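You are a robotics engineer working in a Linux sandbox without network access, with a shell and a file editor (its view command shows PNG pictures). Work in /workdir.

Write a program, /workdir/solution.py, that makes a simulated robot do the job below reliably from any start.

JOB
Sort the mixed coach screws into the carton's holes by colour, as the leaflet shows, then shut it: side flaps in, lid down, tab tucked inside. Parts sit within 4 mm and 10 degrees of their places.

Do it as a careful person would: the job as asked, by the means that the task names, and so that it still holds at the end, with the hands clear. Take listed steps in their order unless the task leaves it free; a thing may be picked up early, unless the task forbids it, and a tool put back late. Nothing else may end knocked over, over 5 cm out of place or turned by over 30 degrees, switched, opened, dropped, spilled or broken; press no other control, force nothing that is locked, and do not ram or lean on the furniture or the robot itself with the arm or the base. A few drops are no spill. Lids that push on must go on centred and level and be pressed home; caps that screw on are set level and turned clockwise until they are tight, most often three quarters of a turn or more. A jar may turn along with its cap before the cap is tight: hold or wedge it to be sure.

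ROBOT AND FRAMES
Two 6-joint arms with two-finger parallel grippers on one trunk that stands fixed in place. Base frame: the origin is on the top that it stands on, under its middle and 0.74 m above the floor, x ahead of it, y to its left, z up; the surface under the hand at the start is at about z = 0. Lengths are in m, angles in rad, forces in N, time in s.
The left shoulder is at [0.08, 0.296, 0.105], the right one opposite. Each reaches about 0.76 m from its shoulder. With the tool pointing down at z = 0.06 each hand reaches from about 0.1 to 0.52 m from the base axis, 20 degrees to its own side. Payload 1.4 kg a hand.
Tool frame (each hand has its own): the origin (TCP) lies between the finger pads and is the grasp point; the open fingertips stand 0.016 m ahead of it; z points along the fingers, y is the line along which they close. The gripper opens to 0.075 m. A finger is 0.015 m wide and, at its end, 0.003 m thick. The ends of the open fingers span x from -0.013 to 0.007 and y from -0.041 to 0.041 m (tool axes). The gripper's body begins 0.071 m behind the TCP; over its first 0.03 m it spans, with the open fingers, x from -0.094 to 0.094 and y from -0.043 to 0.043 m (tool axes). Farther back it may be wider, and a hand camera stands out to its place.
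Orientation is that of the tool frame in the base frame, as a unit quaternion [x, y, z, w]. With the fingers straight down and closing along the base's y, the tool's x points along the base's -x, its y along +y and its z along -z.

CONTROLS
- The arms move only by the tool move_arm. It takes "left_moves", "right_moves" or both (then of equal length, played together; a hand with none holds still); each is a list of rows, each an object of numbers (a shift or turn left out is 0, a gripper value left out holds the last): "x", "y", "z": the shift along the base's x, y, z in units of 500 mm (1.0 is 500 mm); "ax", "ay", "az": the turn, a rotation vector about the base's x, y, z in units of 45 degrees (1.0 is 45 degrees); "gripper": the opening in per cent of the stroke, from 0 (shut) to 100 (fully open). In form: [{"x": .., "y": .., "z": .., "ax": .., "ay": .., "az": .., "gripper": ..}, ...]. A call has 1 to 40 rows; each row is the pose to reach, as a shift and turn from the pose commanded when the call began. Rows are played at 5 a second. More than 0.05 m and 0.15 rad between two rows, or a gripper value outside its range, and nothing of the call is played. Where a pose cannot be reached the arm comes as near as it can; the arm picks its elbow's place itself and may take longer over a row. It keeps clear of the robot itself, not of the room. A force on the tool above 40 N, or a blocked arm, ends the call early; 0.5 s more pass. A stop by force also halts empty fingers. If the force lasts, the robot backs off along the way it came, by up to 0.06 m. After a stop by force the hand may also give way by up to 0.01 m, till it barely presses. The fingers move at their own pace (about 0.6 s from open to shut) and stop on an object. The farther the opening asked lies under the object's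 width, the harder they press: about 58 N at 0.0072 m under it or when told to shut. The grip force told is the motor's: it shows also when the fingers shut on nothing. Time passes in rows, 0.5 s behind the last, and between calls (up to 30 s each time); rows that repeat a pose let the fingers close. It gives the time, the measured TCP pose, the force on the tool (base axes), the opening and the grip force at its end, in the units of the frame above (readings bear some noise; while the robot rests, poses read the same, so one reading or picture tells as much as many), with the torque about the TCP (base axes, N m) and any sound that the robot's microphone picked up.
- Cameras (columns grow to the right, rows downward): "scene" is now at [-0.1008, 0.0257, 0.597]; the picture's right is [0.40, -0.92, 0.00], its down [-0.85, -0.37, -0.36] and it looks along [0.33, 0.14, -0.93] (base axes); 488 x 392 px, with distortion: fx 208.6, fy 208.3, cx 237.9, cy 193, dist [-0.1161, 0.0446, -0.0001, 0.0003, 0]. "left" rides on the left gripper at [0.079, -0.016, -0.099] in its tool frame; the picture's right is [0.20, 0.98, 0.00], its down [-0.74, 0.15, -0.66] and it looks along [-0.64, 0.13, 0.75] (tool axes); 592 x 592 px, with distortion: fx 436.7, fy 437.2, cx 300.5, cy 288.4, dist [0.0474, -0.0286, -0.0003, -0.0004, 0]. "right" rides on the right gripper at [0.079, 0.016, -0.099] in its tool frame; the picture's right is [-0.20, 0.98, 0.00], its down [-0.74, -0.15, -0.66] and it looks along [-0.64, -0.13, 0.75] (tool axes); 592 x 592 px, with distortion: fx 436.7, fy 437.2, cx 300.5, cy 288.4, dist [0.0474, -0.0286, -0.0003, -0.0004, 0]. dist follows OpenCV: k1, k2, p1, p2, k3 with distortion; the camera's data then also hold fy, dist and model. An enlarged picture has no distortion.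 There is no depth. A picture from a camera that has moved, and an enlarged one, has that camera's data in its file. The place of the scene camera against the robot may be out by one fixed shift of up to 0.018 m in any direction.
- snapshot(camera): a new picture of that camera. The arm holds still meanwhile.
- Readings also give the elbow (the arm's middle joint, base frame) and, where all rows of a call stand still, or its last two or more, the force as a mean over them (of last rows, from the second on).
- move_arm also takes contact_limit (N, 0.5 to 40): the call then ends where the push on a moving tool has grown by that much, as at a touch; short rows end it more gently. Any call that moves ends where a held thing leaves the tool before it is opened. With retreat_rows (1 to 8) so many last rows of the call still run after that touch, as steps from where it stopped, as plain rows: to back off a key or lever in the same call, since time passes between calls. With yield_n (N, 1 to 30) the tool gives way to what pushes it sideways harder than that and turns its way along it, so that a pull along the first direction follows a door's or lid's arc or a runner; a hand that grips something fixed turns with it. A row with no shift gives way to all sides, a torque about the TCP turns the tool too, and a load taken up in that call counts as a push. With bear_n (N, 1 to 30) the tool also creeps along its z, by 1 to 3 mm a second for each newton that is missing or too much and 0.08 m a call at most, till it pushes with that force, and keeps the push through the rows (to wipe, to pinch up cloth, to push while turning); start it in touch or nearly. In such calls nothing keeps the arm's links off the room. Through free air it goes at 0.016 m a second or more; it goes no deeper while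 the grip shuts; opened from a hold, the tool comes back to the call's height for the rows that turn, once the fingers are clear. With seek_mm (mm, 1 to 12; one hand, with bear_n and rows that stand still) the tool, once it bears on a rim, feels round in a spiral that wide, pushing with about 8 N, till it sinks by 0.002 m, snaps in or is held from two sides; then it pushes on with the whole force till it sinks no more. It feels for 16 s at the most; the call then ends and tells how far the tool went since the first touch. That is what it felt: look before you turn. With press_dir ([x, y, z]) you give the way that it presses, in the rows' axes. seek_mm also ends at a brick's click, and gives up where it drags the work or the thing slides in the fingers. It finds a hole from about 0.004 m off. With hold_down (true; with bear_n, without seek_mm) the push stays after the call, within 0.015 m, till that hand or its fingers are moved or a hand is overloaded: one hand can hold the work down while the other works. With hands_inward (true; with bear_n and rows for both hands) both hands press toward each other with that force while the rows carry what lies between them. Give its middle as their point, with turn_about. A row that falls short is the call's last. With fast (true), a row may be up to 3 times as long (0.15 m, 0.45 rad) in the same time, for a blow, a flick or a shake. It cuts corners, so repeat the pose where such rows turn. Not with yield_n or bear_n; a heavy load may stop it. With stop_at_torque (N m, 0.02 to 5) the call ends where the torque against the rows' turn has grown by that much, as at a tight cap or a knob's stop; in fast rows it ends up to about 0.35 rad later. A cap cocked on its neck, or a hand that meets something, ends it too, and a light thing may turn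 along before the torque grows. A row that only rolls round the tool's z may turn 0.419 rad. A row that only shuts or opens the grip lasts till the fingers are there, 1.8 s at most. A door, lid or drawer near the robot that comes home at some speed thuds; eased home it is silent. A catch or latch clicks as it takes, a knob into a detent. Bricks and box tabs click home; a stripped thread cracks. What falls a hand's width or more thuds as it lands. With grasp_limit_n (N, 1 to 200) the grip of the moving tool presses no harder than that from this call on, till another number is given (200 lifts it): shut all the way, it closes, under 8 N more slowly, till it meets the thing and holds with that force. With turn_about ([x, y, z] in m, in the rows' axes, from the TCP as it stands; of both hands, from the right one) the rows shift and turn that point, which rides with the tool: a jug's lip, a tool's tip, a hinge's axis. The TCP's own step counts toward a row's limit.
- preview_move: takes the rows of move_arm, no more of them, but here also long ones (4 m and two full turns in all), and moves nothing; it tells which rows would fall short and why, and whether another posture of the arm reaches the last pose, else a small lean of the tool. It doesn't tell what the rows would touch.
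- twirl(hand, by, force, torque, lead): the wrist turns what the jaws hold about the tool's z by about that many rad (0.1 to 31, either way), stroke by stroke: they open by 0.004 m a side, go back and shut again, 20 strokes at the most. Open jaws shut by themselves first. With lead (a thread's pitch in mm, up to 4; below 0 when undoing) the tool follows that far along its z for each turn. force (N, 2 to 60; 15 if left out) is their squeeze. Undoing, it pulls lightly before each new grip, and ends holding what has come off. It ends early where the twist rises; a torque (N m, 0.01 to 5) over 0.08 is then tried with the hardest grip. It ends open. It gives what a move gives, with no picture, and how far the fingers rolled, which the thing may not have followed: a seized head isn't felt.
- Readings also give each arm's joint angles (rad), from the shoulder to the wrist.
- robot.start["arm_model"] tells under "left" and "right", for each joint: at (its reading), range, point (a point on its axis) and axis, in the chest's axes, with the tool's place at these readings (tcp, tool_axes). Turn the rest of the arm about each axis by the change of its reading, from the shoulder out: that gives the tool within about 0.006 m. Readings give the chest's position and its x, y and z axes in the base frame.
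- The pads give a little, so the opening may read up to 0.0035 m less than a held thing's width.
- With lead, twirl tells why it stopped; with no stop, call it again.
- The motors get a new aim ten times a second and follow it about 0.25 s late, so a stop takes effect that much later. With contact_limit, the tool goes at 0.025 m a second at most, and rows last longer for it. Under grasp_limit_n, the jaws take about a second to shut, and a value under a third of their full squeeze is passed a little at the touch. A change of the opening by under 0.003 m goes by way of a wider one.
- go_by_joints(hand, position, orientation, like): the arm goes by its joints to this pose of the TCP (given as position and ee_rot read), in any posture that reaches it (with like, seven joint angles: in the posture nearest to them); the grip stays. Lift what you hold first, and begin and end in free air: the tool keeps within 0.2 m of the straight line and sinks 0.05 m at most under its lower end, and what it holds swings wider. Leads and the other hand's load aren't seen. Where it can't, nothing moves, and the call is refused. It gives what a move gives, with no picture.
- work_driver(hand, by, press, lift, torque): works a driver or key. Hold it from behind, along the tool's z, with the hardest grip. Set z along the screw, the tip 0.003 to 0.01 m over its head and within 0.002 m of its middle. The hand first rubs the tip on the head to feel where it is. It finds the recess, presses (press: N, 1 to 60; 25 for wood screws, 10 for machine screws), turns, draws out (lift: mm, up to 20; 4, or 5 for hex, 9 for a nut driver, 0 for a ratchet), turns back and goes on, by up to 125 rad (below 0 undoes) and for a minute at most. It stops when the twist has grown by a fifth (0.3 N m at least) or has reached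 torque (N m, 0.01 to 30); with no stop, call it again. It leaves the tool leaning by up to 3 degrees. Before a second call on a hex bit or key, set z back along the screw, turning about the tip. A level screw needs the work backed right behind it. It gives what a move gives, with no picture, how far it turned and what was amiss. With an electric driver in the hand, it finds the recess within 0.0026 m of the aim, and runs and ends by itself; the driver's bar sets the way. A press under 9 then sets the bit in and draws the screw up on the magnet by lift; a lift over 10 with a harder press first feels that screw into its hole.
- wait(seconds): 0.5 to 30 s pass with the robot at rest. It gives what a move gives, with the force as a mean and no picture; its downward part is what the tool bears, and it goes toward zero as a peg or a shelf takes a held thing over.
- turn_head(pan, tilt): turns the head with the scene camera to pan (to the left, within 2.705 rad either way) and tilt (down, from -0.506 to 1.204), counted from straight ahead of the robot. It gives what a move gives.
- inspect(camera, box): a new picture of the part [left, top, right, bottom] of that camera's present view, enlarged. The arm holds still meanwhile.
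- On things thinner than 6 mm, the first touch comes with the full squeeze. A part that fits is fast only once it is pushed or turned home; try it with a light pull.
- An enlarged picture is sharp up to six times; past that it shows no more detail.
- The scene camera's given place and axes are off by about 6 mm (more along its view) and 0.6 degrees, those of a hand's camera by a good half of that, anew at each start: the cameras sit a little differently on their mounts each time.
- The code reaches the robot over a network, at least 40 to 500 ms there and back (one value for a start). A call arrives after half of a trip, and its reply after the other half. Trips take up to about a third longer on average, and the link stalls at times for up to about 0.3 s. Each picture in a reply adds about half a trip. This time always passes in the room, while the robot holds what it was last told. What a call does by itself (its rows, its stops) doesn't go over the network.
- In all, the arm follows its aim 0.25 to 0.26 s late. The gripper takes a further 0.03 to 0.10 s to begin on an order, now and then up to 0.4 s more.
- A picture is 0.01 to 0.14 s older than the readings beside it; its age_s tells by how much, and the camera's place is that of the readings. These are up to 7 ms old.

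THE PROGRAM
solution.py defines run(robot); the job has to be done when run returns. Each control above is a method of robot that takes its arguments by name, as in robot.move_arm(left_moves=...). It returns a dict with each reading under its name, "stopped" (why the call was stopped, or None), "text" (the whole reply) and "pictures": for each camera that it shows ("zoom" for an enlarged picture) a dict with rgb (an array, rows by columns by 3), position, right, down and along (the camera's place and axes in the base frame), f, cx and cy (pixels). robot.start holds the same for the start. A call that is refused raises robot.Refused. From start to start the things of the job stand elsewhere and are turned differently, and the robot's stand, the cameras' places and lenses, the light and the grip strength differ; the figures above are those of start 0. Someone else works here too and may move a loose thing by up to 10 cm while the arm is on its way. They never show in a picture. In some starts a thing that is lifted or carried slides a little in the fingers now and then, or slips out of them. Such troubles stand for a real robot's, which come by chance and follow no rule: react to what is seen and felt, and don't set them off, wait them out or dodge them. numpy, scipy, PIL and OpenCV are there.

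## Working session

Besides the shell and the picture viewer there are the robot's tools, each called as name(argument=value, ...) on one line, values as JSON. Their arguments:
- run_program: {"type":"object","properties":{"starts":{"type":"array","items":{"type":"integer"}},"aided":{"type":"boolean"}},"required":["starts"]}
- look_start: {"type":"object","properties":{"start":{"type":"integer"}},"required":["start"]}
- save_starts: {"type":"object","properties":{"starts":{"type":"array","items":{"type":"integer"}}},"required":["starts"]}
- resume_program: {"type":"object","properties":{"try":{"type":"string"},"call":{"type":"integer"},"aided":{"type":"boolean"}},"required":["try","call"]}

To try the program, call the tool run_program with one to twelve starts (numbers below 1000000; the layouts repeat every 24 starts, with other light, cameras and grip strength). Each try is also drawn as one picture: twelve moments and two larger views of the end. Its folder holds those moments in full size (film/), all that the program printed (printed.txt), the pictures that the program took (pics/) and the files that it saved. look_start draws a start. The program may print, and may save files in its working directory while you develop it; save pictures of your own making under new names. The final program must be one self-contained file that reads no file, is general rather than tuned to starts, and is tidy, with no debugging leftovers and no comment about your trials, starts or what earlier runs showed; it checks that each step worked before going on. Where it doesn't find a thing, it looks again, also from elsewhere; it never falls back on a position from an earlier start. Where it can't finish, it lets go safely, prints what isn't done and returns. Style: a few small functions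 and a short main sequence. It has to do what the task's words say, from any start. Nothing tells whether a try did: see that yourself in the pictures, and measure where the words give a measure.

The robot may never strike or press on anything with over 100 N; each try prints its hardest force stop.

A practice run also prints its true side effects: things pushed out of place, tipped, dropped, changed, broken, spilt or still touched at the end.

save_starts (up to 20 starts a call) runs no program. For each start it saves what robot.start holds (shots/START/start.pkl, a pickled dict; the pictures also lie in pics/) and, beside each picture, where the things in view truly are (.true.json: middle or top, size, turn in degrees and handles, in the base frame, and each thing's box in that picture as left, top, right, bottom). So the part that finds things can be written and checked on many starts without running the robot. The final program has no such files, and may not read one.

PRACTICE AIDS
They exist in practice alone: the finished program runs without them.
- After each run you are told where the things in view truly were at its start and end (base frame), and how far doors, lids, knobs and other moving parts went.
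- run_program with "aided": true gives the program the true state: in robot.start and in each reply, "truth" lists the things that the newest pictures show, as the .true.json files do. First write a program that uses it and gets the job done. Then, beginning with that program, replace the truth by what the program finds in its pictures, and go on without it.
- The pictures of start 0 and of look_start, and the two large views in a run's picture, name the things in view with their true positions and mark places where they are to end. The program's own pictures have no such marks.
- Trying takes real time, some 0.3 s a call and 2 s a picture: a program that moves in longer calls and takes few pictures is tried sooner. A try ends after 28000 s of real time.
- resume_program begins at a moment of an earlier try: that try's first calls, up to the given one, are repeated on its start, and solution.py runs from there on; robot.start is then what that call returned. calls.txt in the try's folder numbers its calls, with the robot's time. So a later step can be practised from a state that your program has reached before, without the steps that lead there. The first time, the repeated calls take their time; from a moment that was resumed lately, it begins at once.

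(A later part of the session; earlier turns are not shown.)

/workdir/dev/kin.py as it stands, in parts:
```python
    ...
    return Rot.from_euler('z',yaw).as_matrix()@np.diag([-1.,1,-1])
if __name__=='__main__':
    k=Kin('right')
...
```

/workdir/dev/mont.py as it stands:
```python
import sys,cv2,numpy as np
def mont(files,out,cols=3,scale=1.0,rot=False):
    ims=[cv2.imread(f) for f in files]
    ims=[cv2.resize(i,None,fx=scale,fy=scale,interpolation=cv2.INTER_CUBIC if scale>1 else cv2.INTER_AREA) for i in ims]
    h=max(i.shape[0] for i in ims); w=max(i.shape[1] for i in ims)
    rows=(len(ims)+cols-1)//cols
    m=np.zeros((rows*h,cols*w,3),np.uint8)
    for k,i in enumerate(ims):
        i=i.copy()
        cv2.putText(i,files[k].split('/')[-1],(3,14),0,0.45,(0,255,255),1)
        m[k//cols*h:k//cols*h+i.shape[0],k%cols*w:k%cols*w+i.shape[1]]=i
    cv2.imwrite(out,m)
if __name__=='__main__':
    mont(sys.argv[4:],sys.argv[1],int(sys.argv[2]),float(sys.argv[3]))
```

```bash
cd /workdir; cat > dev/lib0.py <<'E'
import numpy as np, json, time, pickle
from scipy.spatial.transform import Rotation as Rot
J=[0,1,3,4,5,6]
def rotvec(v): return Rot.from_rotvec(v).as_matrix()
def logrot(R): return Rot.from_matrix(R).as_rotvec()
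def attitude(heading,lean=0.,roll=0.):
    return Rot.from_euler('ZYX',[heading,-lean,roll],degrees=True).as_matrix()@np.diag([-1.,1,-1])
class Arm:
    def __init__(s,robot,side):
        s.robot=robot;s.side=side;st=robot.start
        m=MODEL[side] if 'arm_model' not in st else st['arm_model'][side]
        s.q0=np.array(m['at'])[J];s.lim=np.array(m['range'])[J]
        c=np.array([0,0,0.105])
        s.p=np.array(m['point'])[J]+c;s.a=np.array(m['axis'])[J];s.a/=np.linalg.norm(s.a,axis=1)[:,None]
        s.t=np.array(m['tcp'])+c;s.R0=Rot.from_matrix(np.array(m['tool_axes']).T).as_matrix()
        s.read(st);s.cp=s.pos.copy();s.cR=s.R.copy()
    def read(s,r):
        s.pos=np.array(r[s.side+'_position']);s.R=Rot.from_quat(r[s.side+'_ee_rot']).as_matrix()
        s.q=np.array(r[s.side+'_joint angles'])[J];s.gap=r[s.side+'_finger_gap'];s.force=np.array(r[s.side+'_ft_force']);s.r=r
    def fk(s,q,jac=False):
        R=np.eye(3);t=np.zeros(3);P=[];A=[]
        for i in range(6):
            P.append(R@s.p[i]+t);A.append(R@s.a[i])
            Ri=rotvec(s.a[i]*(q[i]-s.q0[i]))
            t=t+R@(s.p[i]-Ri@s.p[i]);R=R@Ri
        p=R@s.t+t
        if jac:
            A=np.array(A);P=np.array(P)
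            return p,R@s.R0,np.vstack([np.cross(A,p-P).T,A.T]),P
        return p,R@s.R0
    def ik(s,p,R,q=None):
        q=np.array(s.q if q is None else q,float)
        for it in range(60):
            pp,RR,Jm,_=s.fk(q,True)
            e=np.r_[p-pp,0.2*logrot(R@RR.T)];Jm[3:]*=0.2
            if np.linalg.norm(e)<1e-5:break
            dq=np.linalg.solve(Jm.T@Jm+1e-4*np.eye(6),Jm.T@e)
            q=np.clip(q+dq*min(1,0.4/np.abs(dq).max()),s.lim[:,0],s.lim[:,1])
        return q,np.linalg.norm(e)
    def rows(s,poses,g=None):
        out=[]
        for p,R in poses:
            a=(p-s.cp)/0.5;b=logrot(R@s.cR.T)/(np.pi/4)
            r=dict(zip(['x','y','z','ax','ay','az'],map(float,np.r_[a,b])))
            if g is not None:r['gripper']=float(g)
            out.append(r)
        return out
    def play(s,poses,g=None,**kw):
        for k in range(0,len(poses),40):
            part=poses[k:k+40]
            r=s.robot.move_arm(**{s.side+'_moves':s.rows(part,g)},**kw)
            s.read(r)
            if r['stopped'] or 'out of reach' in r['text']:
                print('STOP',s.side,r['stopped'],[l for l in r['text'].split('\n') if 'reach' in l])
                s.cp,s.cR=s.pos.copy(),s.R.copy();return r
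            s.cp,s.cR=part[-1]
        return r
    def line(s,way,step=0.025,turn=0.1):
        out=[];p0,R0=s.cp,s.cR
        for p,R in way:
            p=np.array(p,float);R=R0 if R is None else R
            w=logrot(R@R0.T);n=max(1,int(np.ceil(max(np.linalg.norm(p-p0)/step,np.linalg.norm(w)/turn))))
            out+=[(p0+(p-p0)*k/n,rotvec(w*k/n)@R0) for k in range(1,n+1)]
            p0,R0=p,R
        return out
    def go(s,p,R=None,g=None,step=0.025,hold=0,**kw):
        L=s.line([(p,R)],step)
        return s.play(L+L[-1:]*hold,g,**kw)
    def gojoint(s,p,R,g=None):
        q0,_=s.ik(s.cp,s.cR);q1,e=s.ik(np.array(p,float),R,q0)
        if e>1e-3:print('unreachable',p,e)
        n=int(np.abs(q1-q0).max()/0.05)+2
        return s.play([s.fk(q0+(q1-q0)*k/n) for k in range(1,n+1)],g)
def proj(c,p):
    d=np.array(p)-c['position'];z=d@c['along']
    return np.array([c['cx']+c['f']*(d@c['right'])/z,c['cy']+c['f']*(d@c['down'])/z])
def thing(r,name):
    return [t for t in r['truth'] if t['name']==name]
E
cat > dev/e1.py <<'E'
def run(robot):
    A=Arm(robot,'right');L=Arm(robot,'left')
    log=[]
    robot.turn_head(pan=-0.4,tilt=0.9)
    cam=robot.snapshot(camera='scene')['pictures']['scene']
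    def look(tag):
        u,v=proj(cam,A.pos-0.06*A.R[:,2]-0.02*A.R[:,0])
        z=robot.inspect(camera='scene',box=[int(u-75),int(v-60),int(u+75),int(v+60)])['pictures']['zoom']
        log.append((tag,z,A.pos,A.R,A.gap))
    # hand with y toward the camera, then with x toward the camera
    p=np.array([0.36,-0.2,0.22])
    v=p-cam['position'];v/=np.linalg.norm(v)
    z=np.array([1,0.3,0]);z=z-v*(z@v);z/=np.linalg.norm(z)
    y=v;x=np.cross(y,z)
    R=np.array([x,y,z]).T
    for RR,g in ((np.array([v,np.cross(z,v),z]).T,0),(R,0),(np.array([v,np.cross(z,v),z]).T,100)):
        print(A.ik(p,RR))
        A.gojoint(p,RR,g);look('hand')
    A.gojoint([0.3,-0.2,0.15],attitude(40,20),30)
    c=np.array(thing(robot.start,'coach screw carton')[0]['centre'])
    for head,lean,off,z in [(70,25,[-.0,-0.06],0.17),(70,25,[0,-0.02],0.14),(50,25,[-0.01,-0.03],0.15),(90,15,[-0.01,-0.04],0.14),(70,10,[0,-0.08],0.12),(70,35,[0,0],0.13),(30,25,[-0.01,-0.03],0.16)]:
        A.gojoint([c[0]+off[0],c[1]+off[1],z],attitude(head,lean),100)
        s=robot.snapshot(camera='right')
        log.append(('right',s['pictures']['right'],A.pos,A.R,A.q,A.cp,A.cR))
    A.gojoint([0.25,-0.2,0.15],attitude(40,20),100)
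    L.gojoint([0.2,0.3,0.15],attitude(-20,10),100)
    for head,lean,off,z in [(-70,10,[0,0.08],0.16),(-70,0,[0,0.04],0.14),(-50,5,[-0.01,0.03],0.15),(-90,15,[-0.01,0.04],0.14),(-70,0,[0,0.0],0.12),(-70,25,[0,0],0.13),(-20,5,[-0.01,0.0],0.16)]:
        L.gojoint([c[0]+off[0],c[1]+off[1],z],attitude(head,lean),100)
        s=robot.snapshot(camera='left')
        log.append(('left',s['pictures']['left'],L.pos,L.R,L.q,L.cp,L.cR))
    pickle.dump(log,open('log.pkl','wb'))
E
cat dev/lib0.py dev/e1.py > solution.py
```

```text
(no output)
```

run_program(starts=[11], aided=true)

```text
start 11: the program ran to its end; ended at 96 s after 41 calls; force stops 1, the hardest at 45 N; side effects: none; picture: runs/006_start11/film.png
truly, at the start (base frame, m): coach screw carton middle [0.148, 0.041, 0.028], turned -91.0 degrees; yellow coach screw middle [0.21, 0.322, 0.029], turned -94.0 degrees; yellow coach screw middle [0.256, 0.268, 0.029], turned -94.0 degrees; yellow coach screw middle [0.187, -0.233, 0.029], turned -78.0 degrees; yellow coach screw middle [0.225, -0.173, 0.029], turned -78.0 degrees; black coach screw middle [0.206, 0.272, 0.029], turned -94.0 degrees; black coach screw middle [0.236, -0.222, 0.029], turned -78.0 degrees; zinc coach screw middle [0.26, 0.318, 0.029], turned -94.0 degrees; zinc coach screw middle [0.177, -0.184, 0.029], turned -78.0 degrees; screw block middle [0.233, 0.295, 0.014], turned -94.0 degrees; leaflet middle [0.445, 0.265, 0.133], turned -90.0 degrees; screw block middle [0.206, -0.203, 0.014], turned -78.0 degrees; left coach screw carton flap middle [0.149, 0.127, 0.069], turned to 132.0 degrees (shut 0.0, open 200.0); coach screw carton tab middle [0.244, 0.04, 0.132], turned to 36.0 degrees (shut 5.0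, open 100.0); coach screw carton lid middle [0.22, 0.041, 0.092], turned to 128.0 degrees (shut 0.0, open 200.0); right coach screw carton flap middle [0.147, -0.046, 0.068], turned to 138.0 degrees (shut 0.0, open 200.0)
truly, at the end (base frame, m): coach screw carton middle [0.148, 0.041, 0.028], turned -91.0 degrees; yellow coach screw middle [0.21, 0.322, 0.029], turned -94.0 degrees; yellow coach screw middle [0.256, 0.268, 0.029], turned -94.0 degrees; yellow coach screw middle [0.187, -0.233, 0.029], turned -78.0 degrees; yellow coach screw middle [0.225, -0.173, 0.029], turned -78.0 degrees; black coach screw middle [0.206, 0.272, 0.029], turned -94.0 degrees; black coach screw middle [0.236, -0.222, 0.029], turned -78.0 degrees; zinc coach screw middle [0.26, 0.318, 0.029], turned -94.0 degrees; zinc coach screw middle [0.177, -0.184, 0.029], turned -78.0 degrees; coach screw carton lid middle [0.22, 0.041, 0.092], turned to 128.0 degrees (shut 0.0, open 200.0); coach screw carton tab middle [0.244, 0.04, 0.132], turned to 36.0 degrees (shut 5.0, open 100.0); right coach screw carton flap middle [0.147, -0.046, 0.068], turned to 138.0 degrees (shut 0.0, open 200.0); left coach screw carton flap middle [0.149, 0.127, 0.069], turned to 132.0 degrees (shut 0.0, open 200.0); screw block middle [0.206, -0.203, 0.014], turned -78.0 degrees; screw block middle [0.233, 0.295, 0.014], turned -94.0 degrees; leaflet middle [0.445, 0.265, 0.133], turned -90.0 degrees
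truly, parts that move: left coach screw carton flap turns from 0 (shut) to 200 (open) degrees: 132 at the start, 132 to 132 on the way, 132 at the end; coach screw carton tab turns from 5 (shut) to 100 (open) degrees: 36 at the start, 36 to 36 on the way, 36 at the end; coach screw carton lid turns from 0 (shut) to 200 (open) degrees: 128 at the start, 128 to 128 on the way, 128 at the end; right coach screw carton flap turns from 0 (shut) to 200 (open) degrees: 138 at the start, 138 to 138 on the way, 138 at the end
(array([ 0.11475018, -0.07149673,  3.05433   , -1.53589   ,  1.06577482,
       -0.41136518]), np.float64(0.13613350003104027))
unreachable [ 0.36 -0.2   0.22] 0.13613350003104052
(array([-1.47668245,  2.05949   ,  3.05433   , -1.53589   ,  0.03491   ,
       -2.05949   ]), np.float64(0.5580768635012266))
unreachable [ 0.36 -0.2   0.22] 0.5580779305458772
STOP right stopped in row 6 (right hand): the force on the tool passed its limit at 45 N (the readings are from after the stop); the commanded pose is now the measured one []
(array([ 0.11475018, -0.07149673,  3.05433   , -1.53589   ,  1.06577482,
       -0.41136518]), np.float64(0.13613350003104083))
unreachable [ 0.36 -0.2   0.22] 0.13613350003104058
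```

```bash
cd /workdir; ls runs/006_start11 runs/006_start11/pics | grep -v json | tr '\n' ' '; python3 dev/mont.py dev/v.png 4 0.8 $(ls runs/006_start11/pics/*png | grep -v 000_ | grep -v scene)
```

```text
runs/006_start11: calls.txt film film.png log.pkl pics printed.txt solution.py  runs/006_start11/pics: 000_left.png 000_right.png 000_scene.png 002_scene.png 006_zoom.png 009_zoom.png 011_zoom.png 017_right.png 019_right.png 022_right.png 024_right.png 027_right.png 029_right.png 032_right.png 038_left.png 040_left.png 043_left.png 045_left.png 048_left.png 050_left.png 053_left.png 
```

View /workdir/dev/v.png

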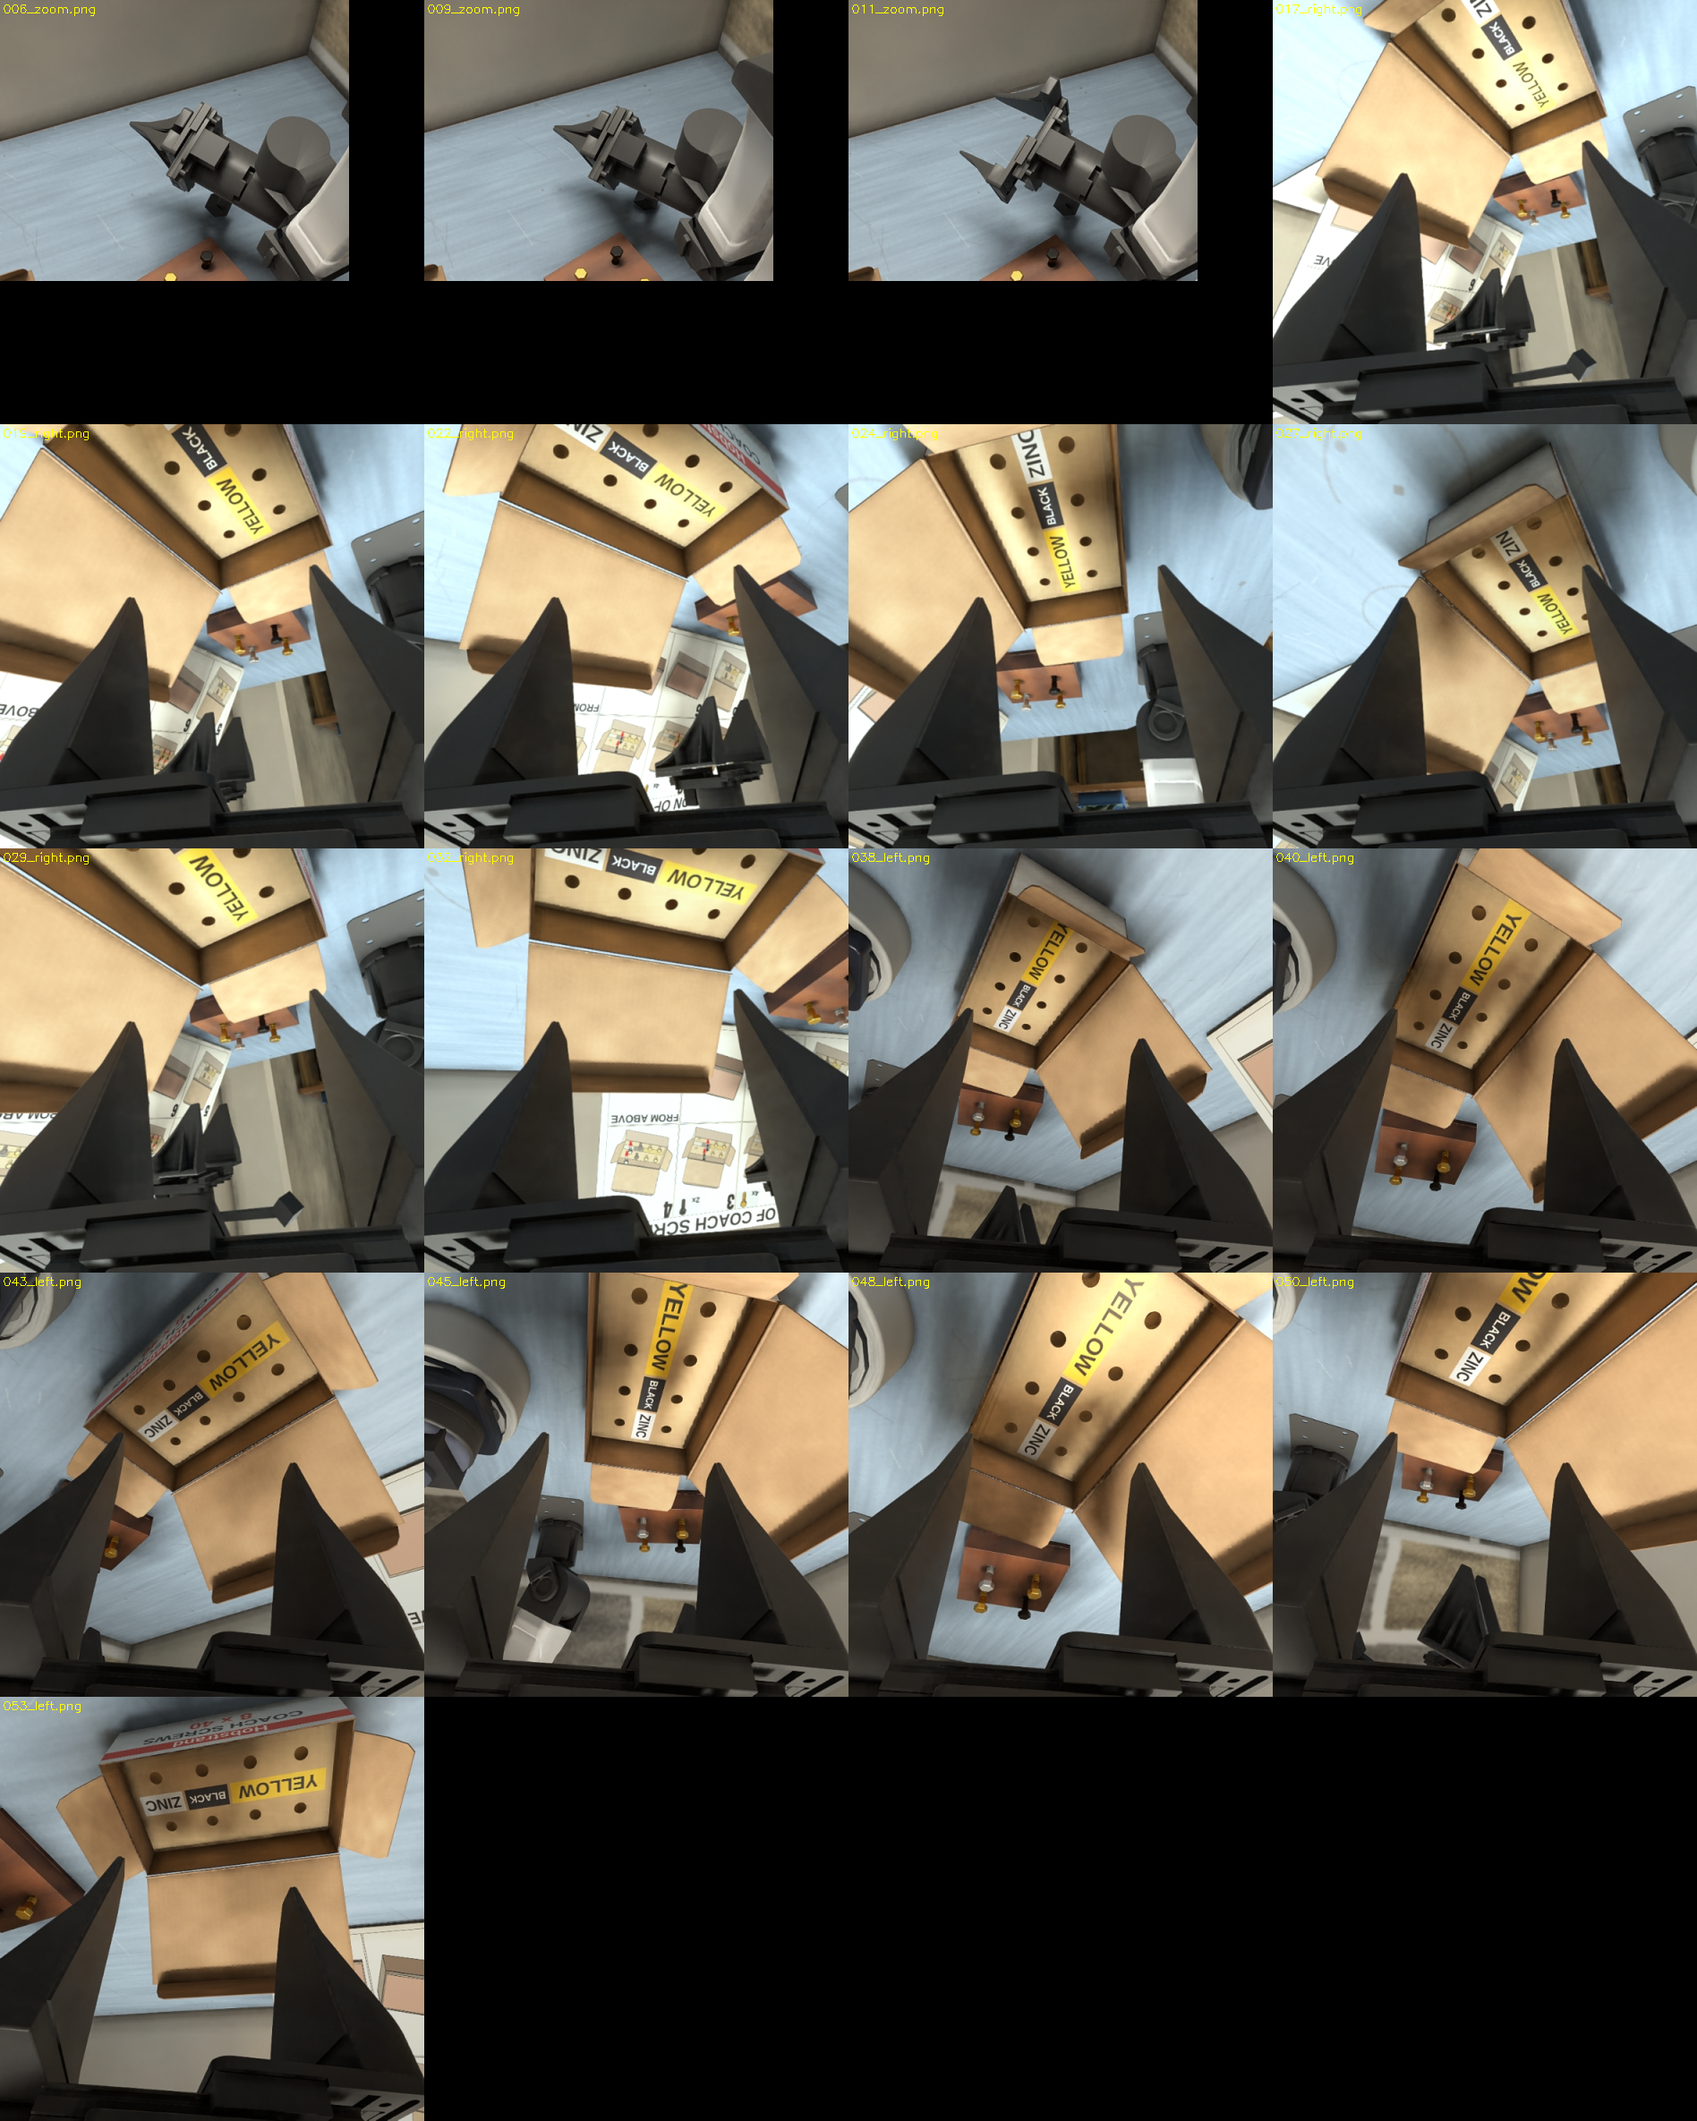

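```bash
cd /workdir; cat > dev/crop.py <<'E'
import sys,cv2,numpy as np
# crop.py file x0 y0 x1 y1 scale out
def crop(f,x0,y0,x1,y1,s,grid=20):
    im=cv2.imread(f) if isinstance(f,str) else f
    c=cv2.resize(im[y0:y1,x0:x1],None,fx=s,fy=s,interpolation=cv2.INTER_CUBIC)
    for x in range((x0+grid-1)//grid*grid,x1,grid):
        u=int((x-x0+.5)*s);cv2.line(c,(u,0),(u,8),(0,255,0));cv2.putText(c,str(x),(u-10,20),0,0.35,(0,255,0))
        for y in range((y0+grid-1)//grid*grid,y1,grid): cv2.circle(c,(u,int((y-y0+.5)*s)),1,(0,255,0),-1)
    for y in range((y0+grid-1)//grid*grid,y1,grid):
        v=int((y-y0+.5)*s);cv2.putText(c,str(y),(0,v+4),0,0.35,(0,255,0))
    return c
if __name__=='__main__':
    a=sys.argv;cv2.imwrite(a[7],crop(a[1],*map(int,a[2:6]),float(a[6])))
E
python3 dev/crop.py runs/006_start11/pics/053_left.png 60 0 592 440 2.5 dev/v.png
```

```text
(no output)
```

View /workdir/dev/v.png

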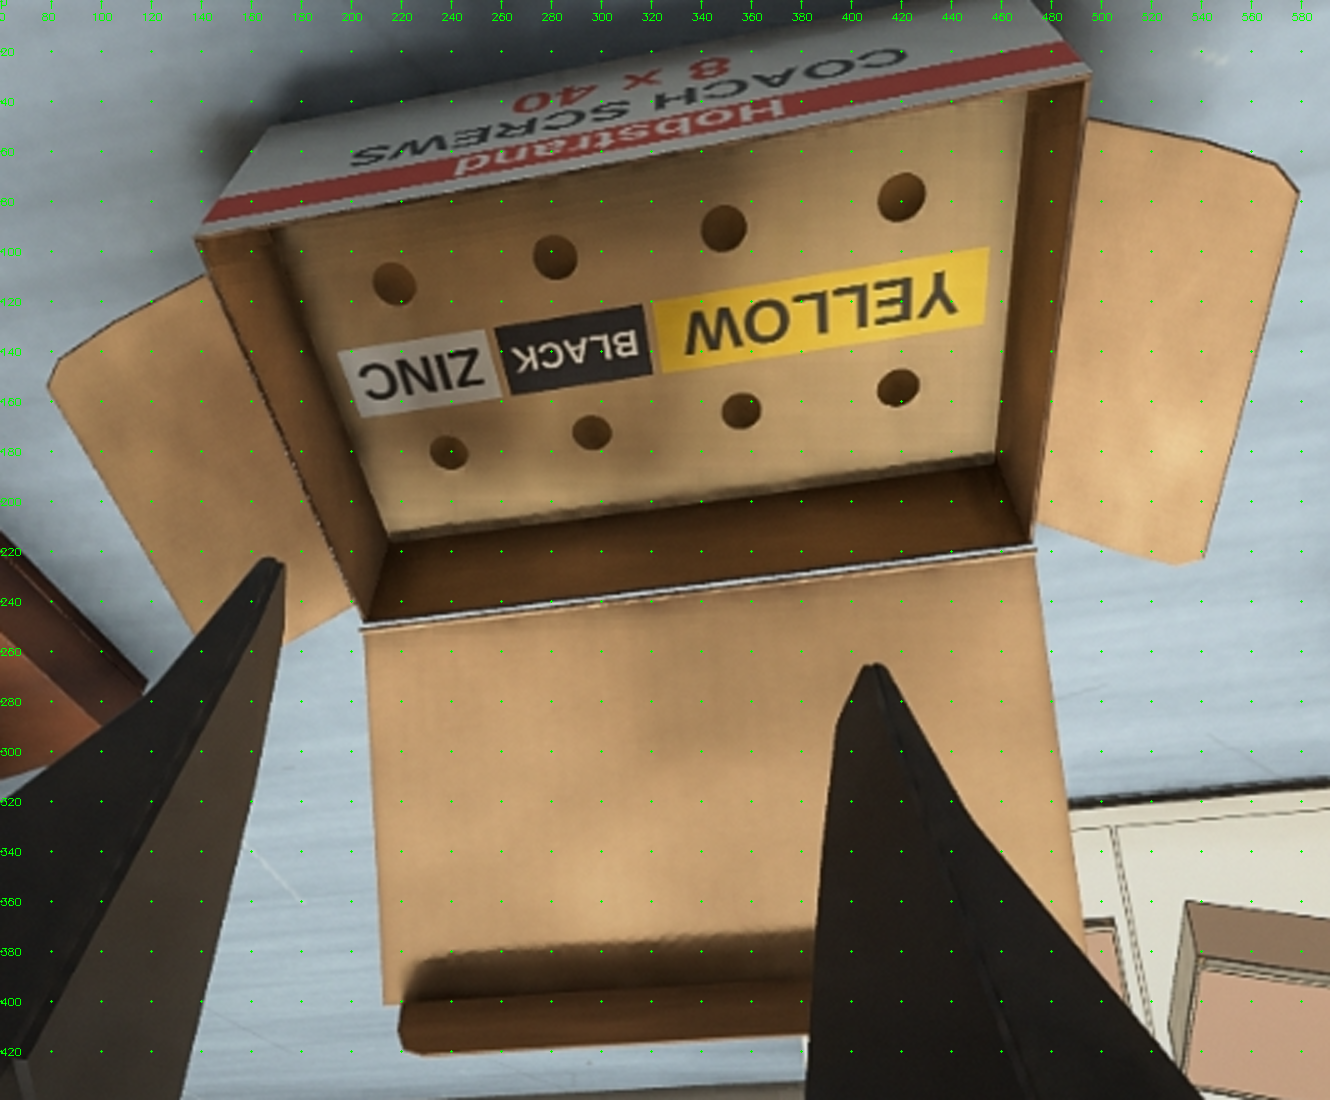

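```bash
cd /workdir; cat > dev/m1.py <<'E'
import pickle,numpy as np,cv2
from scipy.optimize import least_squares
from scipy.spatial.transform import Rotation as Rot
np.set_printoptions(precision=1,suppress=True,linewidth=150)
log=pickle.load(open('runs/006_start11/log.pkl','rb'))
c=log[-1][1]
K=np.array([[c['f'],0,c['cx']],[0,c['fy'],c['cy']],[0,0,1]]);D=np.array(c['dist'])
def n(p):
    p=np.array(p,float).reshape(-1,2)/2.5+[59.5,-.5]
    return cv2.undistortPoints(p[:,None],K,D)[:,0]
rim=n([(195,238),(1091,73),(1034,541),(361,622),(270,127)])
RIM=np.array([[75,-45,56],[-75,-45,56],[-75,45,56],[75,45,56],[75,-45,0]],float)
holes=n([(901,197),(724,228),(555,257),(394,283),(898,387),(742,411),(592,432),(448,452)])
def H(a,b,h,y0):return np.array([[(i-1.5)*a,s*b+y0,h] for s in(-1,1) for i in range(4)])
ok,r,t=cv2.solvePnP(RIM,rim,np.eye(3),None,flags=cv2.SOLVEPNP_SQPNP)
def res(x):
    P=np.vstack([RIM,H(*x[6:])]);Q=Rot.from_rotvec(x[:3]).apply(P)+x[3:6]
    return ((Q[:,:2]/Q[:,2:]-np.vstack([rim,holes]))*437).ravel()
s=least_squares(res,np.r_[r.ravel(),t.ravel(),33,20,30,0]);print(s.x[6:],s.fun)
R=Rot.from_rotvec(s.x[:3]).as_matrix();o=-R.T@s.x[3:6]
def hit(p,nrm,p0):
    d=np.c_[n(p),np.ones(len(p))]@R;nrm=np.array(nrm,float)
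    return o+d*(((np.array(p0)-o)@nrm)/(d@nrm))[:,None]
h=s.x[8]
print(hit([(337,352),(484,329),(500,396),(359,417),(494,327),(642,304),(652,374),(510,394),(653,302),(989,247),(984,322),(661,372),(388,541),(997,463),(877,199),(926,195)],[0,0,1],[0,0,h]))
a=np.radians(132);u=np.array([np.cos(a),0,np.sin(a)])
P=hit([(1090,118),(1035,522),(1277,163),(1299,191),(1205,558),(1175,564),(1200,140)],[-u[2],0,u[0]],[-75,0,57]);print('flap',np.c_[(P-[-75,0,57])@u,P[:,1]])
a=np.radians(128);u=np.array([0,-np.cos(a),np.sin(a)])
P=hit([(383,1004),(361,630),(1035,550)],[0,-u[2],u[1]],[0,45,58]);print('lid',np.c_[(P-[0,45,58])@u,P[:,0]])
piv=np.array([0,45,58])+u*88
a=np.radians(128-54);v=np.array([0,-np.cos(a),np.sin(a)])
P=hit([(402,1003),(398,1030),(404,1050),(420,1054),(800,1036),(800,978)],[0,-v[2],v[1]],piv);print('tab',np.c_[(P-piv)@v,P[:,0]])
print('stripe',hit([(200,222),(222,195),(1075,68),(1058,42)],[0,1,0],[0,-45,0]))
import json
for k in range(24):
    T={t['name']:t for t in json.load(open(f'shots/{k}/pics/000_scene.true.json'))['things']}
    C=T['coach screw carton'];Rz=Rot.from_euler('z',C['yaw'],degrees=True)
    row=[]
    try:
        for nm in ['coach screw carton lid','coach screw carton tab','left coach screw carton flap','right coach screw carton flap']:
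            for key in ['pivot','centre']: row.append(Rz.inv().apply(np.array(T[nm][key])-[*C['centre'][:2],0])*1000)
    except KeyError: continue
    if k!=15: globals().setdefault('acc',[]).append(row)
print(np.mean(acc,0))
E
python3 dev/m1.py
```

```text
[34.  20.  28.7 -0.4] [-0.5 -0.6  0.1 -0.1 -1.   0.6  1.7  0.6 -0.  -0.3  0.2 -0.1 -0.1 -0.   0.1 -0.1 -0.   0.3 -0.1  0.  -0.3 -0.3 -0.   0.   0.2  0.2]
[[ 68.   -8.1  28.7]
 [ 35.1  -8.1  28.7]
 [ 35.6   7.5  28.7]
 [ 68.6   7.6  28.7]
 [ 32.9  -8.2  28.7]
 [  1.2  -8.   28.7]
 [  1.4   7.8  28.7]
 [ 33.3   7.4  28.7]
 [ -1.1  -8.   28.7]
 [-68.   -7.8  28.7]
 [-68.2   7.7  28.7]
 [ -0.6   7.6  28.7]
 [ 73.1  41.7  28.7]
 [-73.5  42.6  28.7]
 [-46.4 -20.8  28.7]
 [-55.6 -19.9  28.7]]
flap [[  0.4 -38.9]
 [ -0.1  39. ]
 [ 30.1 -36.3]
 [ 34.  -33.1]
 [ 34.6  32.3]
 [ 29.6  36.1]
 [ 18.5 -37.9]]
lid [[ 85.8  75.6]
 [  0.1  75.6]
 [  0.4 -75.2]]
tab [[ -3.2  72.1]
 [  5.1  70.9]
 [ 11.1  68.1]
 [ 12.5  64.2]
 [ 13.7 -15.8]
 [ -2.7 -17. ]]
stripe [[ 75.8 -45.   49.4]
 [ 75.1 -45.   37.2]
 [-73.4 -45.   52.7]
 [-74.1 -45.   39.2]]
[[  0.1  44.8  58. ]
 [  0.   71.9  92. ]
 [ -0.1  99.  125. ]
 [ -0.   96.2 132. ]
 [-74.9  -0.2  57. ]
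 [-86.1  -0.2  69. ]
 [ 75.2  -0.2  57. ]
 [ 87.4  -0.2  68. ]]
```

```bash
cd /workdir
cat > dev/m2.py <<'E'
import pickle,numpy as np,cv2
from scipy.optimize import least_squares
from scipy.spatial.transform import Rotation as Rot
from scipy.ndimage import map_coordinates,gaussian_filter
np.set_printoptions(precision=1,suppress=True,linewidth=150)
log=pickle.load(open('runs/006_start11/log.pkl','rb'))
Z=0.0285
def project(c,R,o,P):
    Q=(P-o)@R;x=Q[...,:2]/Q[...,2:];r2=(x**2).sum(-1,keepdims=True);k=c['dist']
    return x*(1+k[0]*r2+k[1]*r2**2)*[c['f'],c['fy']]+[c['cx'],c['cy']]
def model():
    P=[];N=[]
    for x in(-51,-17,17,51):
        for y in(-20,20):
            for a in np.arange(12)*np.pi/6:
                n=np.array([np.cos(a),np.sin(a)]);P.append([x,y]+4.7*n);N.append(n)
    for x0,x1,s in((-68,-1,1),(1,33,1),(35,68,-1)):
        for x in np.arange(x0+2,x1-1,3.):
            for e in(-1,1):P.append([x,8*e]);N.append([0,e*s])
        for y in(-5,-2,2,5):
            P+=[[x0,y],[x1,y]];N+=[[-s,0],[s,0]]
    P=np.array(P)/1000;return np.c_[P,np.full(len(P),Z)],np.c_[np.array(N),np.zeros(len(P))]
P,N=model()
def template(res=0.001):
    X,Y=np.meshgrid(np.arange(-72,73.),np.arange(-30,31.));T=np.zeros_like(X)
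    for x in(-51,-17,17,51):
        for y in(-20,20):T[np.hypot(X-x,Y-y)<4.7]=-1.2
    for x0,x1,s in((-68,-1,-.6),(1,33,-.6),(35,68,.2)):T[(X>=x0)&(X<=x1)&(abs(Y)<=8)]=s
    return T.astype(np.float32)
C=np.array([0.148,0.041,0]);Rz=Rot.from_euler('z',-91,degrees=True).as_matrix()
out=[];data=[]
for e in log[3:]:
    c=e[1];R=Rz.T@np.array([c['right'],c['down'],c['along']]).T;R=Rot.from_matrix(R).as_matrix();o=Rz.T@(c['position']-C)
    R0,o0=R.copy(),o.copy()
    F=np.log(c['rgb'][...,2].astype(np.float32)+10);F=gaussian_filter(F,0.8)
    hp=lambda a:gaussian_filter(a,1.2)-gaussian_filter(a,6)
    best=(-1,)
    for da in np.radians([-6,-3,0,3,6]):
      for sc in(0.95,1,1.05):
        X,Y=np.meshgrid(np.arange(-102,103.),np.arange(-60,61.));Ra=Rot.from_euler('z',da).as_matrix()
        G=np.dstack([X*sc/1000,Y*sc/1000,X*0+Z])@Ra.T
        uv=project(c,R,o,G).astype(np.float32);W=cv2.remap(F,uv[...,0],uv[...,1],cv2.INTER_LINEAR,borderMode=cv2.BORDER_REPLICATE)
        m=cv2.matchTemplate(np.clip(hp(W),-.3,.3),hp(template()),cv2.TM_CCOEFF_NORMED);_,v,_,loc=cv2.minMaxLoc(m)
        if v>best[0]:best=(v,Ra,sc,(np.array(loc)-30)/1000)
    v,Ra,sc,d=best
    o=Ra.T@(o-[0,0,Z])/sc-[*d,0]+[0,0,Z];R=Ra.T@R
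    for rng in(8,6,4,2,1.5):
        u=project(c,R,o,P);t=project(c,R,o,P+1e-4*np.cross([0,0,1],N))-u;n=np.c_[t[:,1],-t[:,0]];n/=np.linalg.norm(n,axis=1)[:,None]
        n*=np.sign((n*(project(c,R,o,P+1e-4*N)-u)).sum(1))[:,None]
        s=np.arange(-rng-1,rng+1.01,.25);S=u[:,None]+s[None,:,None]*n[:,None]
        prof=map_coordinates(F,[S[...,1],S[...,0]],order=1,mode='nearest');g=prof[:,8:]-prof[:,:-8];k=g.argmax(1)
        ok=(g.max(1)>0.08)&(k>0)&(k<g.shape[1]-1)&(u>3).all(1)&(u<588).all(1)
        tgt=u+n*s[4:-4][k][:,None]
        def res(x):return ((project(c,Rot.from_rotvec(x[:3]).as_matrix()@R,o+x[3:],P[ok])-tgt[ok])*n[ok]).sum(1)
        r=least_squares(res,np.zeros(6),loss='cauchy',f_scale=rng/4,x_scale=[1,1,1,.1,.1,.1]);R=Rot.from_rotvec(r.x[:3]).as_matrix()@R;o=o+r.x[3:]
    dR=Rz@R@R0.T@Rz.T
    tcp=Rz@(R@R0.T@(Rz.T@(e[2]-C)-o0)+o)+C
    print(e[0],'%.2f'%v,ok.sum(),'%.2f'%np.median(abs(r.fun)),'rot base',np.degrees(Rot.from_matrix(dR).as_rotvec()),'rot tool',e[3].T@np.degrees(Rot.from_matrix(dR).as_rotvec()),'dTCP',(tcp-e[2])*1000,'tool',e[3].T@(tcp-e[2])*1000,'track',(e[2]-e[5])*1000)
    data.append((e[0],e[4],e[2],e[3],tcp,dR@e[3]))
pickle.dump(data,open('dev/cal.pkl','wb'))
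E
python3 dev/m2.py
```

```text
right 0.63 118 0.29 rot base [ 1.1 -2.1 -1.7] rot tool [ 2.1 -1.7  1. ] dTCP [-6.5  4.7  2.2] tool [-2.8  7.7 -1.2] track [ 0.1 -4.1 -4.9]
right 0.59 130 0.25 rot base [ 0.5 -0.5 -1.9] rot tool [ 1.  -0.6  1.6] dTCP [-2.4  5.   2.7] tool [-4.6  4.  -0.9] track [-0.1 -4.7 -5.1]
right 0.58 122 0.33 rot base [ 1.4 -1.6 -1.8] rot tool [ 1.  -2.1  1.5] dTCP [-4.5  4.   0.6] tool [-0.4  6.  -0.5] track [ 1.3 -3.5 -5.4]
right 0.64 178 0.44 rot base [ 1.   0.6 -1.7] rot tool [-0.1 -1.   1.8] dTCP [-1.7  6.3  0.6] tool [-6.2  1.8  0.9] track [ 0.4 -3.6 -3.5]
right 0.64 173 0.34 rot base [ 0.7 -1.4 -1.7] rot tool [ 1.4 -1.1  1.5] dTCP [-4.2  5.   0.5] tool [-3.4  5.6  0. ] track [ 0.8 -1.4 -4.9]
right 0.41 66 0.22 rot base [ 0.5 -0.9 -1.9] rot tool [ 1.6 -0.7  1.2] dTCP [-3.6  4.9  3.1] tool [-4.5  5.1 -0.7] track [ 0.5 -2.8 -4.4]
right 0.54 125 0.28 rot base [ 1.4 -2.1 -1.9] rot tool [ 0.6 -2.5  1.8] dTCP [-5.4  3.6 -0.3] tool [ 2.8  5.8 -0.9] track [ 2.1 -3.2 -5. ]
left 0.72 191 0.45 rot base [ 0.2 -0.5 -2.6] rot tool [-0.1 -0.   2.7] dTCP [-7.  -0.4  1.6] tool [ 1.7 -6.7 -1.9] track [-0.1  0.5 -0.2]
left 0.75 193 0.36 rot base [ 0.2 -0.4 -2.3] rot tool [-0.5  0.1  2.3] dTCP [-7.4 -1.6 -0.2] tool [ 1.  -7.5  0.2] track [-0.3  0.6  0.2]
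left 0.76 199 0.41 rot base [ 0.3  0.3 -2.4] rot tool [0.3 0.4 2.4] dTCP [-9.  -1.3 -0.4] tool [ 4.8 -7.7  0. ] track [-0.1  0.3 -0.9]
left 0.74 190 0.37 rot base [ 0.4 -0.5 -2.9] rot tool [0.3 0.4 2.9] dTCP [-3.4 -1.5 -0.5] tool [-1.3 -3.4  0.9] track [0.7 0.3 0.5]
left 0.70 167 0.29 rot base [-0.  -0.2 -2.5] rot tool [-0.2 -0.1  2.5] dTCP [-6.8 -1.  -3. ] tool [ 1.3 -6.7  3.1] track [-0.8  0.3  0.3]
left 0.48 129 0.28 rot base [ 0.5 -0.1 -3.1] rot tool [1.  0.4 2.9] dTCP [-4.8 -0.1 -2.4] tool [ 2.4 -4.5  1.5] track [-0.1 -0.3 -0.3]
left 0.73 204 0.46 rot base [-0.1 -0.3 -2.6] rot tool [ 0.2 -0.4  2.6] dTCP [-14.8  -3.4  -2.8] tool [12.9 -8.3  1.7] track [-1.2 -0.2  0.7]
```

```bash
cd /workdir; sed -i "s/if e>1e-3:print('unreachable',p,e)/assert e<1e-3,('unreachable',p,e)/" dev/lib0.py; cat >> dev/lib0.py <<'E'
def angles(r):
    d={t['name'].replace('coach screw carton','').strip():t.get('now',(t['centre'],t.get('yaw'))) for t in r['truth'] if 'carton' in t['name']}
    return d
E
cat > dev/e2.py <<'E'
def run(robot):
    A=Arm(robot,'right');L=Arm(robot,'left')
    T=thing(robot.start,'coach screw carton')[0];c=np.array(T['centre'])*[1,1,0];Rz=rotvec([0,0,np.radians(T['yaw'])])
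    cam=robot.start['pictures']['scene']
    def look():
        u,v=proj(cam,c+[0.02,0,0.06])
        r=robot.inspect(camera='scene',box=[int(u-65),int(v-52),int(u+65),int(v+52)]);print('   look',angles(r))
    def tip(a,X,Y,Z,R,off):
        return c+Rz@np.array([X,Y,Z])/1000-0.016*R[:,2]-np.array(off)/1000
    R=attitude(-88,0);off=[-4,-1,0]
    L.gojoint([0.22,0.26,0.14],attitude(-40,0),0)
    L.gojoint(tip(L,-125,0,110,R,off),R,0)
    def go(X,Y,Z,hold=0):
        r=L.go(tip(L,X,Y,Z,R,off),R,step=0.008,hold=hold);print((X,Y,Z),r['time'],L.force,angles(r))
    go(-125,0,66);look()
    go(-95,0,66);go(-85,0,66);go(-125,0,66);look()
    go(-72,0,66);go(-125,0,66);look()
    go(-60,0,66);go(-60,0,110);look()
    go(-125,0,110);go(-125,0,66);go(-55,0,66);go(-55,0,57);go(-55,0,110);look()
    print(angles(robot.wait(seconds=10)))
    go(-125,0,110);go(-125,0,66);go(-55,0,66);go(-55,0,57);print(angles(robot.wait(seconds=10)));go(-55,0,110);look()
    go(-125,0,110);go(-125,0,66);go(-55,0,66);go(-55,0,45);go(-55,0,110);look()
    print(angles(robot.wait(seconds=20)))
E
cat dev/lib0.py dev/e2.py > solution.py
```

```text
(no output)
```

run_program(starts=[11], aided=true)

```text
start 11: the program ran to its end; ended at 101 s after 35 calls; force stops 0; side effects: none; picture: runs/007_start11/film.png
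truly, at the start (base frame, m): coach screw carton middle [0.148, 0.041, 0.028], turned -91.0 degrees; yellow coach screw middle [0.21, 0.322, 0.029], turned -94.0 degrees; yellow coach screw middle [0.256, 0.268, 0.029], turned -94.0 degrees; yellow coach screw middle [0.187, -0.233, 0.029], turned -78.0 degrees; yellow coach screw middle [0.225, -0.173, 0.029], turned -78.0 degrees; black coach screw middle [0.206, 0.272, 0.029], turned -94.0 degrees; black coach screw middle [0.236, -0.222, 0.029], turned -78.0 degrees; zinc coach screw middle [0.26, 0.318, 0.029], turned -94.0 degrees; zinc coach screw middle [0.177, -0.184, 0.029], turned -78.0 degrees; screw block middle [0.233, 0.295, 0.014], turned -94.0 degrees; leaflet middle [0.445, 0.265, 0.133], turned -90.0 degrees; screw block middle [0.206, -0.203, 0.014], turned -78.0 degrees; left coach screw carton flap middle [0.149, 0.127, 0.069], turned to 132.0 degrees (shut 0.0, open 200.0); coach screw carton tab middle [0.244, 0.04, 0.132], turned to 36.0 degrees (shut 5.0, open 100.0); coach screw carton lid middle [0.22, 0.041, 0.092], turned to 128.0 degrees (shut 0.0, open 200.0); right coach screw carton flap middle [0.147, -0.046, 0.068], turned to 138.0 degrees (shut 0.0, open 200.0)
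truly, at the end (base frame, m): coach screw carton middle [0.147, -0.039, 0.028], turned -89.0 degrees; yellow coach screw middle [0.21, 0.322, 0.029], turned -94.0 degrees; yellow coach screw middle [0.256, 0.268, 0.029], turned -94.0 degrees; yellow coach screw middle [0.187, -0.233, 0.029], turned -78.0 degrees; yellow coach screw middle [0.225, -0.173, 0.029], turned -78.0 degrees; black coach screw middle [0.206, 0.272, 0.029], turned -94.0 degrees; black coach screw middle [0.236, -0.222, 0.029], turned -78.0 degrees; zinc coach screw middle [0.26, 0.318, 0.029], turned -94.0 degrees; zinc coach screw middle [0.177, -0.184, 0.029], turned -78.0 degrees; left coach screw carton flap middle [0.146, 0.049, 0.067], turned to 142.1 degrees (shut 0.0, open 200.0); coach screw carton lid middle [0.22, -0.037, 0.091], turned to 129.0 degrees (shut 0.0, open 200.0); coach screw carton tab middle [0.245, -0.037, 0.131], turned to 36.0 degrees (shut 5.0, open 100.0); right coach screw carton flap middle [0.149, -0.126, 0.068], turned to 138.1 degrees (shut 0.0, open 200.0); screw block middle [0.206, -0.203, 0.014], turned -78.0 degrees; screw block middle [0.233, 0.295, 0.014], turned -94.0 degrees; leaflet middle [0.445, 0.265, 0.133], turned -90.0 degrees
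truly, parts that move: left coach screw carton flap turns from 0 (shut) to 200 (open) degrees: 132 at the start, 132 to 171.4 on the way, 142.1 at the end; coach screw carton tab turns from 5 (shut) to 100 (open) degrees: 36 at the start, 36 to 36 on the way, 36 at the end; coach screw carton lid turns from 0 (shut) to 200 (open) degrees: 128 at the start, 128 to 129 on the way, 129 at the end; right coach screw carton flap turns from 0 (shut) to 200 (open) degrees: 138 at the start, 138 to 138.1 on the way, 138.1 at the end
([0.148, -0.026, 0.028], -89.0), 'left  flap': 139.5, 'lid': 128.5, 'tab': 36.0, 'right  flap': 138.0}
(-55, 0, 57) 32.5 [ 1.1 -0.3  0.5] {'': ([0.148, -0.031, 0.028], -89.0), 'left  flap': 154.6, 'lid': 128.6, 'tab': 36.0, 'right  flap': 138.0}
(-55, 0, 110) 34.7 [-0.7  0.2 -0.1] {'': ([0.148, -0.032, 0.028], -89.0), 'left  flap': 139.7, 'lid': 128.6, 'tab': 36.0, 'right  flap': 138.0}
   look {'': ([0.148, -0.032, 0.028], -89.0), 'left  flap': 139.7, 'lid': 128.6, 'tab': 36.0, 'right  flap': 138.0}
{'': ([0.148, -0.032, 0.028], -89.0), 'left  flap': 139.7, 'lid': 128.6, 'tab': 36.0, 'right  flap': 138.0}
(-125, 0, 110) 48.6 [ 0.2 -0.3  0.9] {'': ([0.148, -0.032, 0.028], -89.0), 'left  flap': 139.7, 'lid': 128.6, 'tab': 36.0, 'right  flap': 138.0}
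(-125, 0, 66) 50.6 [-0.7  0.8  1.3] {'': ([0.148, -0.032, 0.028], -89.0), 'left  flap': 139.7, 'lid': 128.6, 'tab': 36.0, 'right  flap': 138.0}
(-55, 0, 66) 53.2 [ 0.5 -0.1 -0.7] {'': ([0.148, -0.032, 0.028], -89.0), 'left  flap': 139.7, 'lid': 128.6, 'tab': 36.0, 'right  flap': 138.0}
(-55, 0, 57) 54.5 [-0.4  0.7 -0.5] {'': ([0.148, -0.033, 0.028], -89.0), 'left  flap': 150.6, 'lid': 128.6, 'tab': 36.0, 'right  flap': 138.0}
{'': ([0.148, -0.033, 0.028], -89.0), 'left  flap': 151.0, 'lid': 128.8, 'tab': 36.0, 'right  flap': 138.1}
(-55, 0, 110) 67.5 [ 0.   1.5 -0.9] {'': ([0.148, -0.033, 0.028], -89.0), 'left  flap': 139.8, 'lid': 128.9, 'tab': 36.0, 'right  flap': 138.1}
   look {'': ([0.148, -0.033, 0.028], -89.0), 'left  flap': 139.8, 'lid': 128.9, 'tab': 36.0, 'right  flap': 138.1}
(-125, 0, 110) 70.5 [ 0.2 -1.1  0.8] {'': ([0.148, -0.033, 0.028], -89.0), 'left  flap': 139.8, 'lid': 128.9, 'tab': 36.0, 'right  flap': 138.1}
(-125, 0, 66) 72.6 [ 0.1 -0.5  0.2] {'': ([0.148, -0.033, 0.028], -89.0), 'left  flap': 139.8, 'lid': 128.9, 'tab': 36.0, 'right  flap': 138.1}
(-55, 0, 66) 75.2 [-0.7  1.6 -0.9] {'': ([0.148, -0.033, 0.028], -89.0), 'left  flap': 139.8, 'lid': 128.9, 'tab': 36.0, 'right  flap': 138.1}
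(-55, 0, 45) 76.6 [ 1.2 -0.6  1.1] {'': ([0.147, -0.039, 0.028], -89.0), 'left  flap': 171.2, 'lid': 129.0, 'tab': 36.0, 'right  flap': 138.1}
(-55, 0, 110) 79.3 [-0.1  0.4 -0.5] {'': ([0.147, -0.039, 0.028], -89.0), 'left  flap': 142.1, 'lid': 129.0, 'tab': 36.0, 'right  flap': 138.1}
   look {'': ([0.147, -0.039, 0.028], -89.0), 'left  flap': 142.1, 'lid': 129.0, 'tab': 36.0, 'right  flap': 138.1}
{'': ([0.147, -0.039, 0.028], -89.0), 'left  flap': 142.1, 'lid': 129.0, 'tab': 36.0, 'right  flap': 138.1}
```

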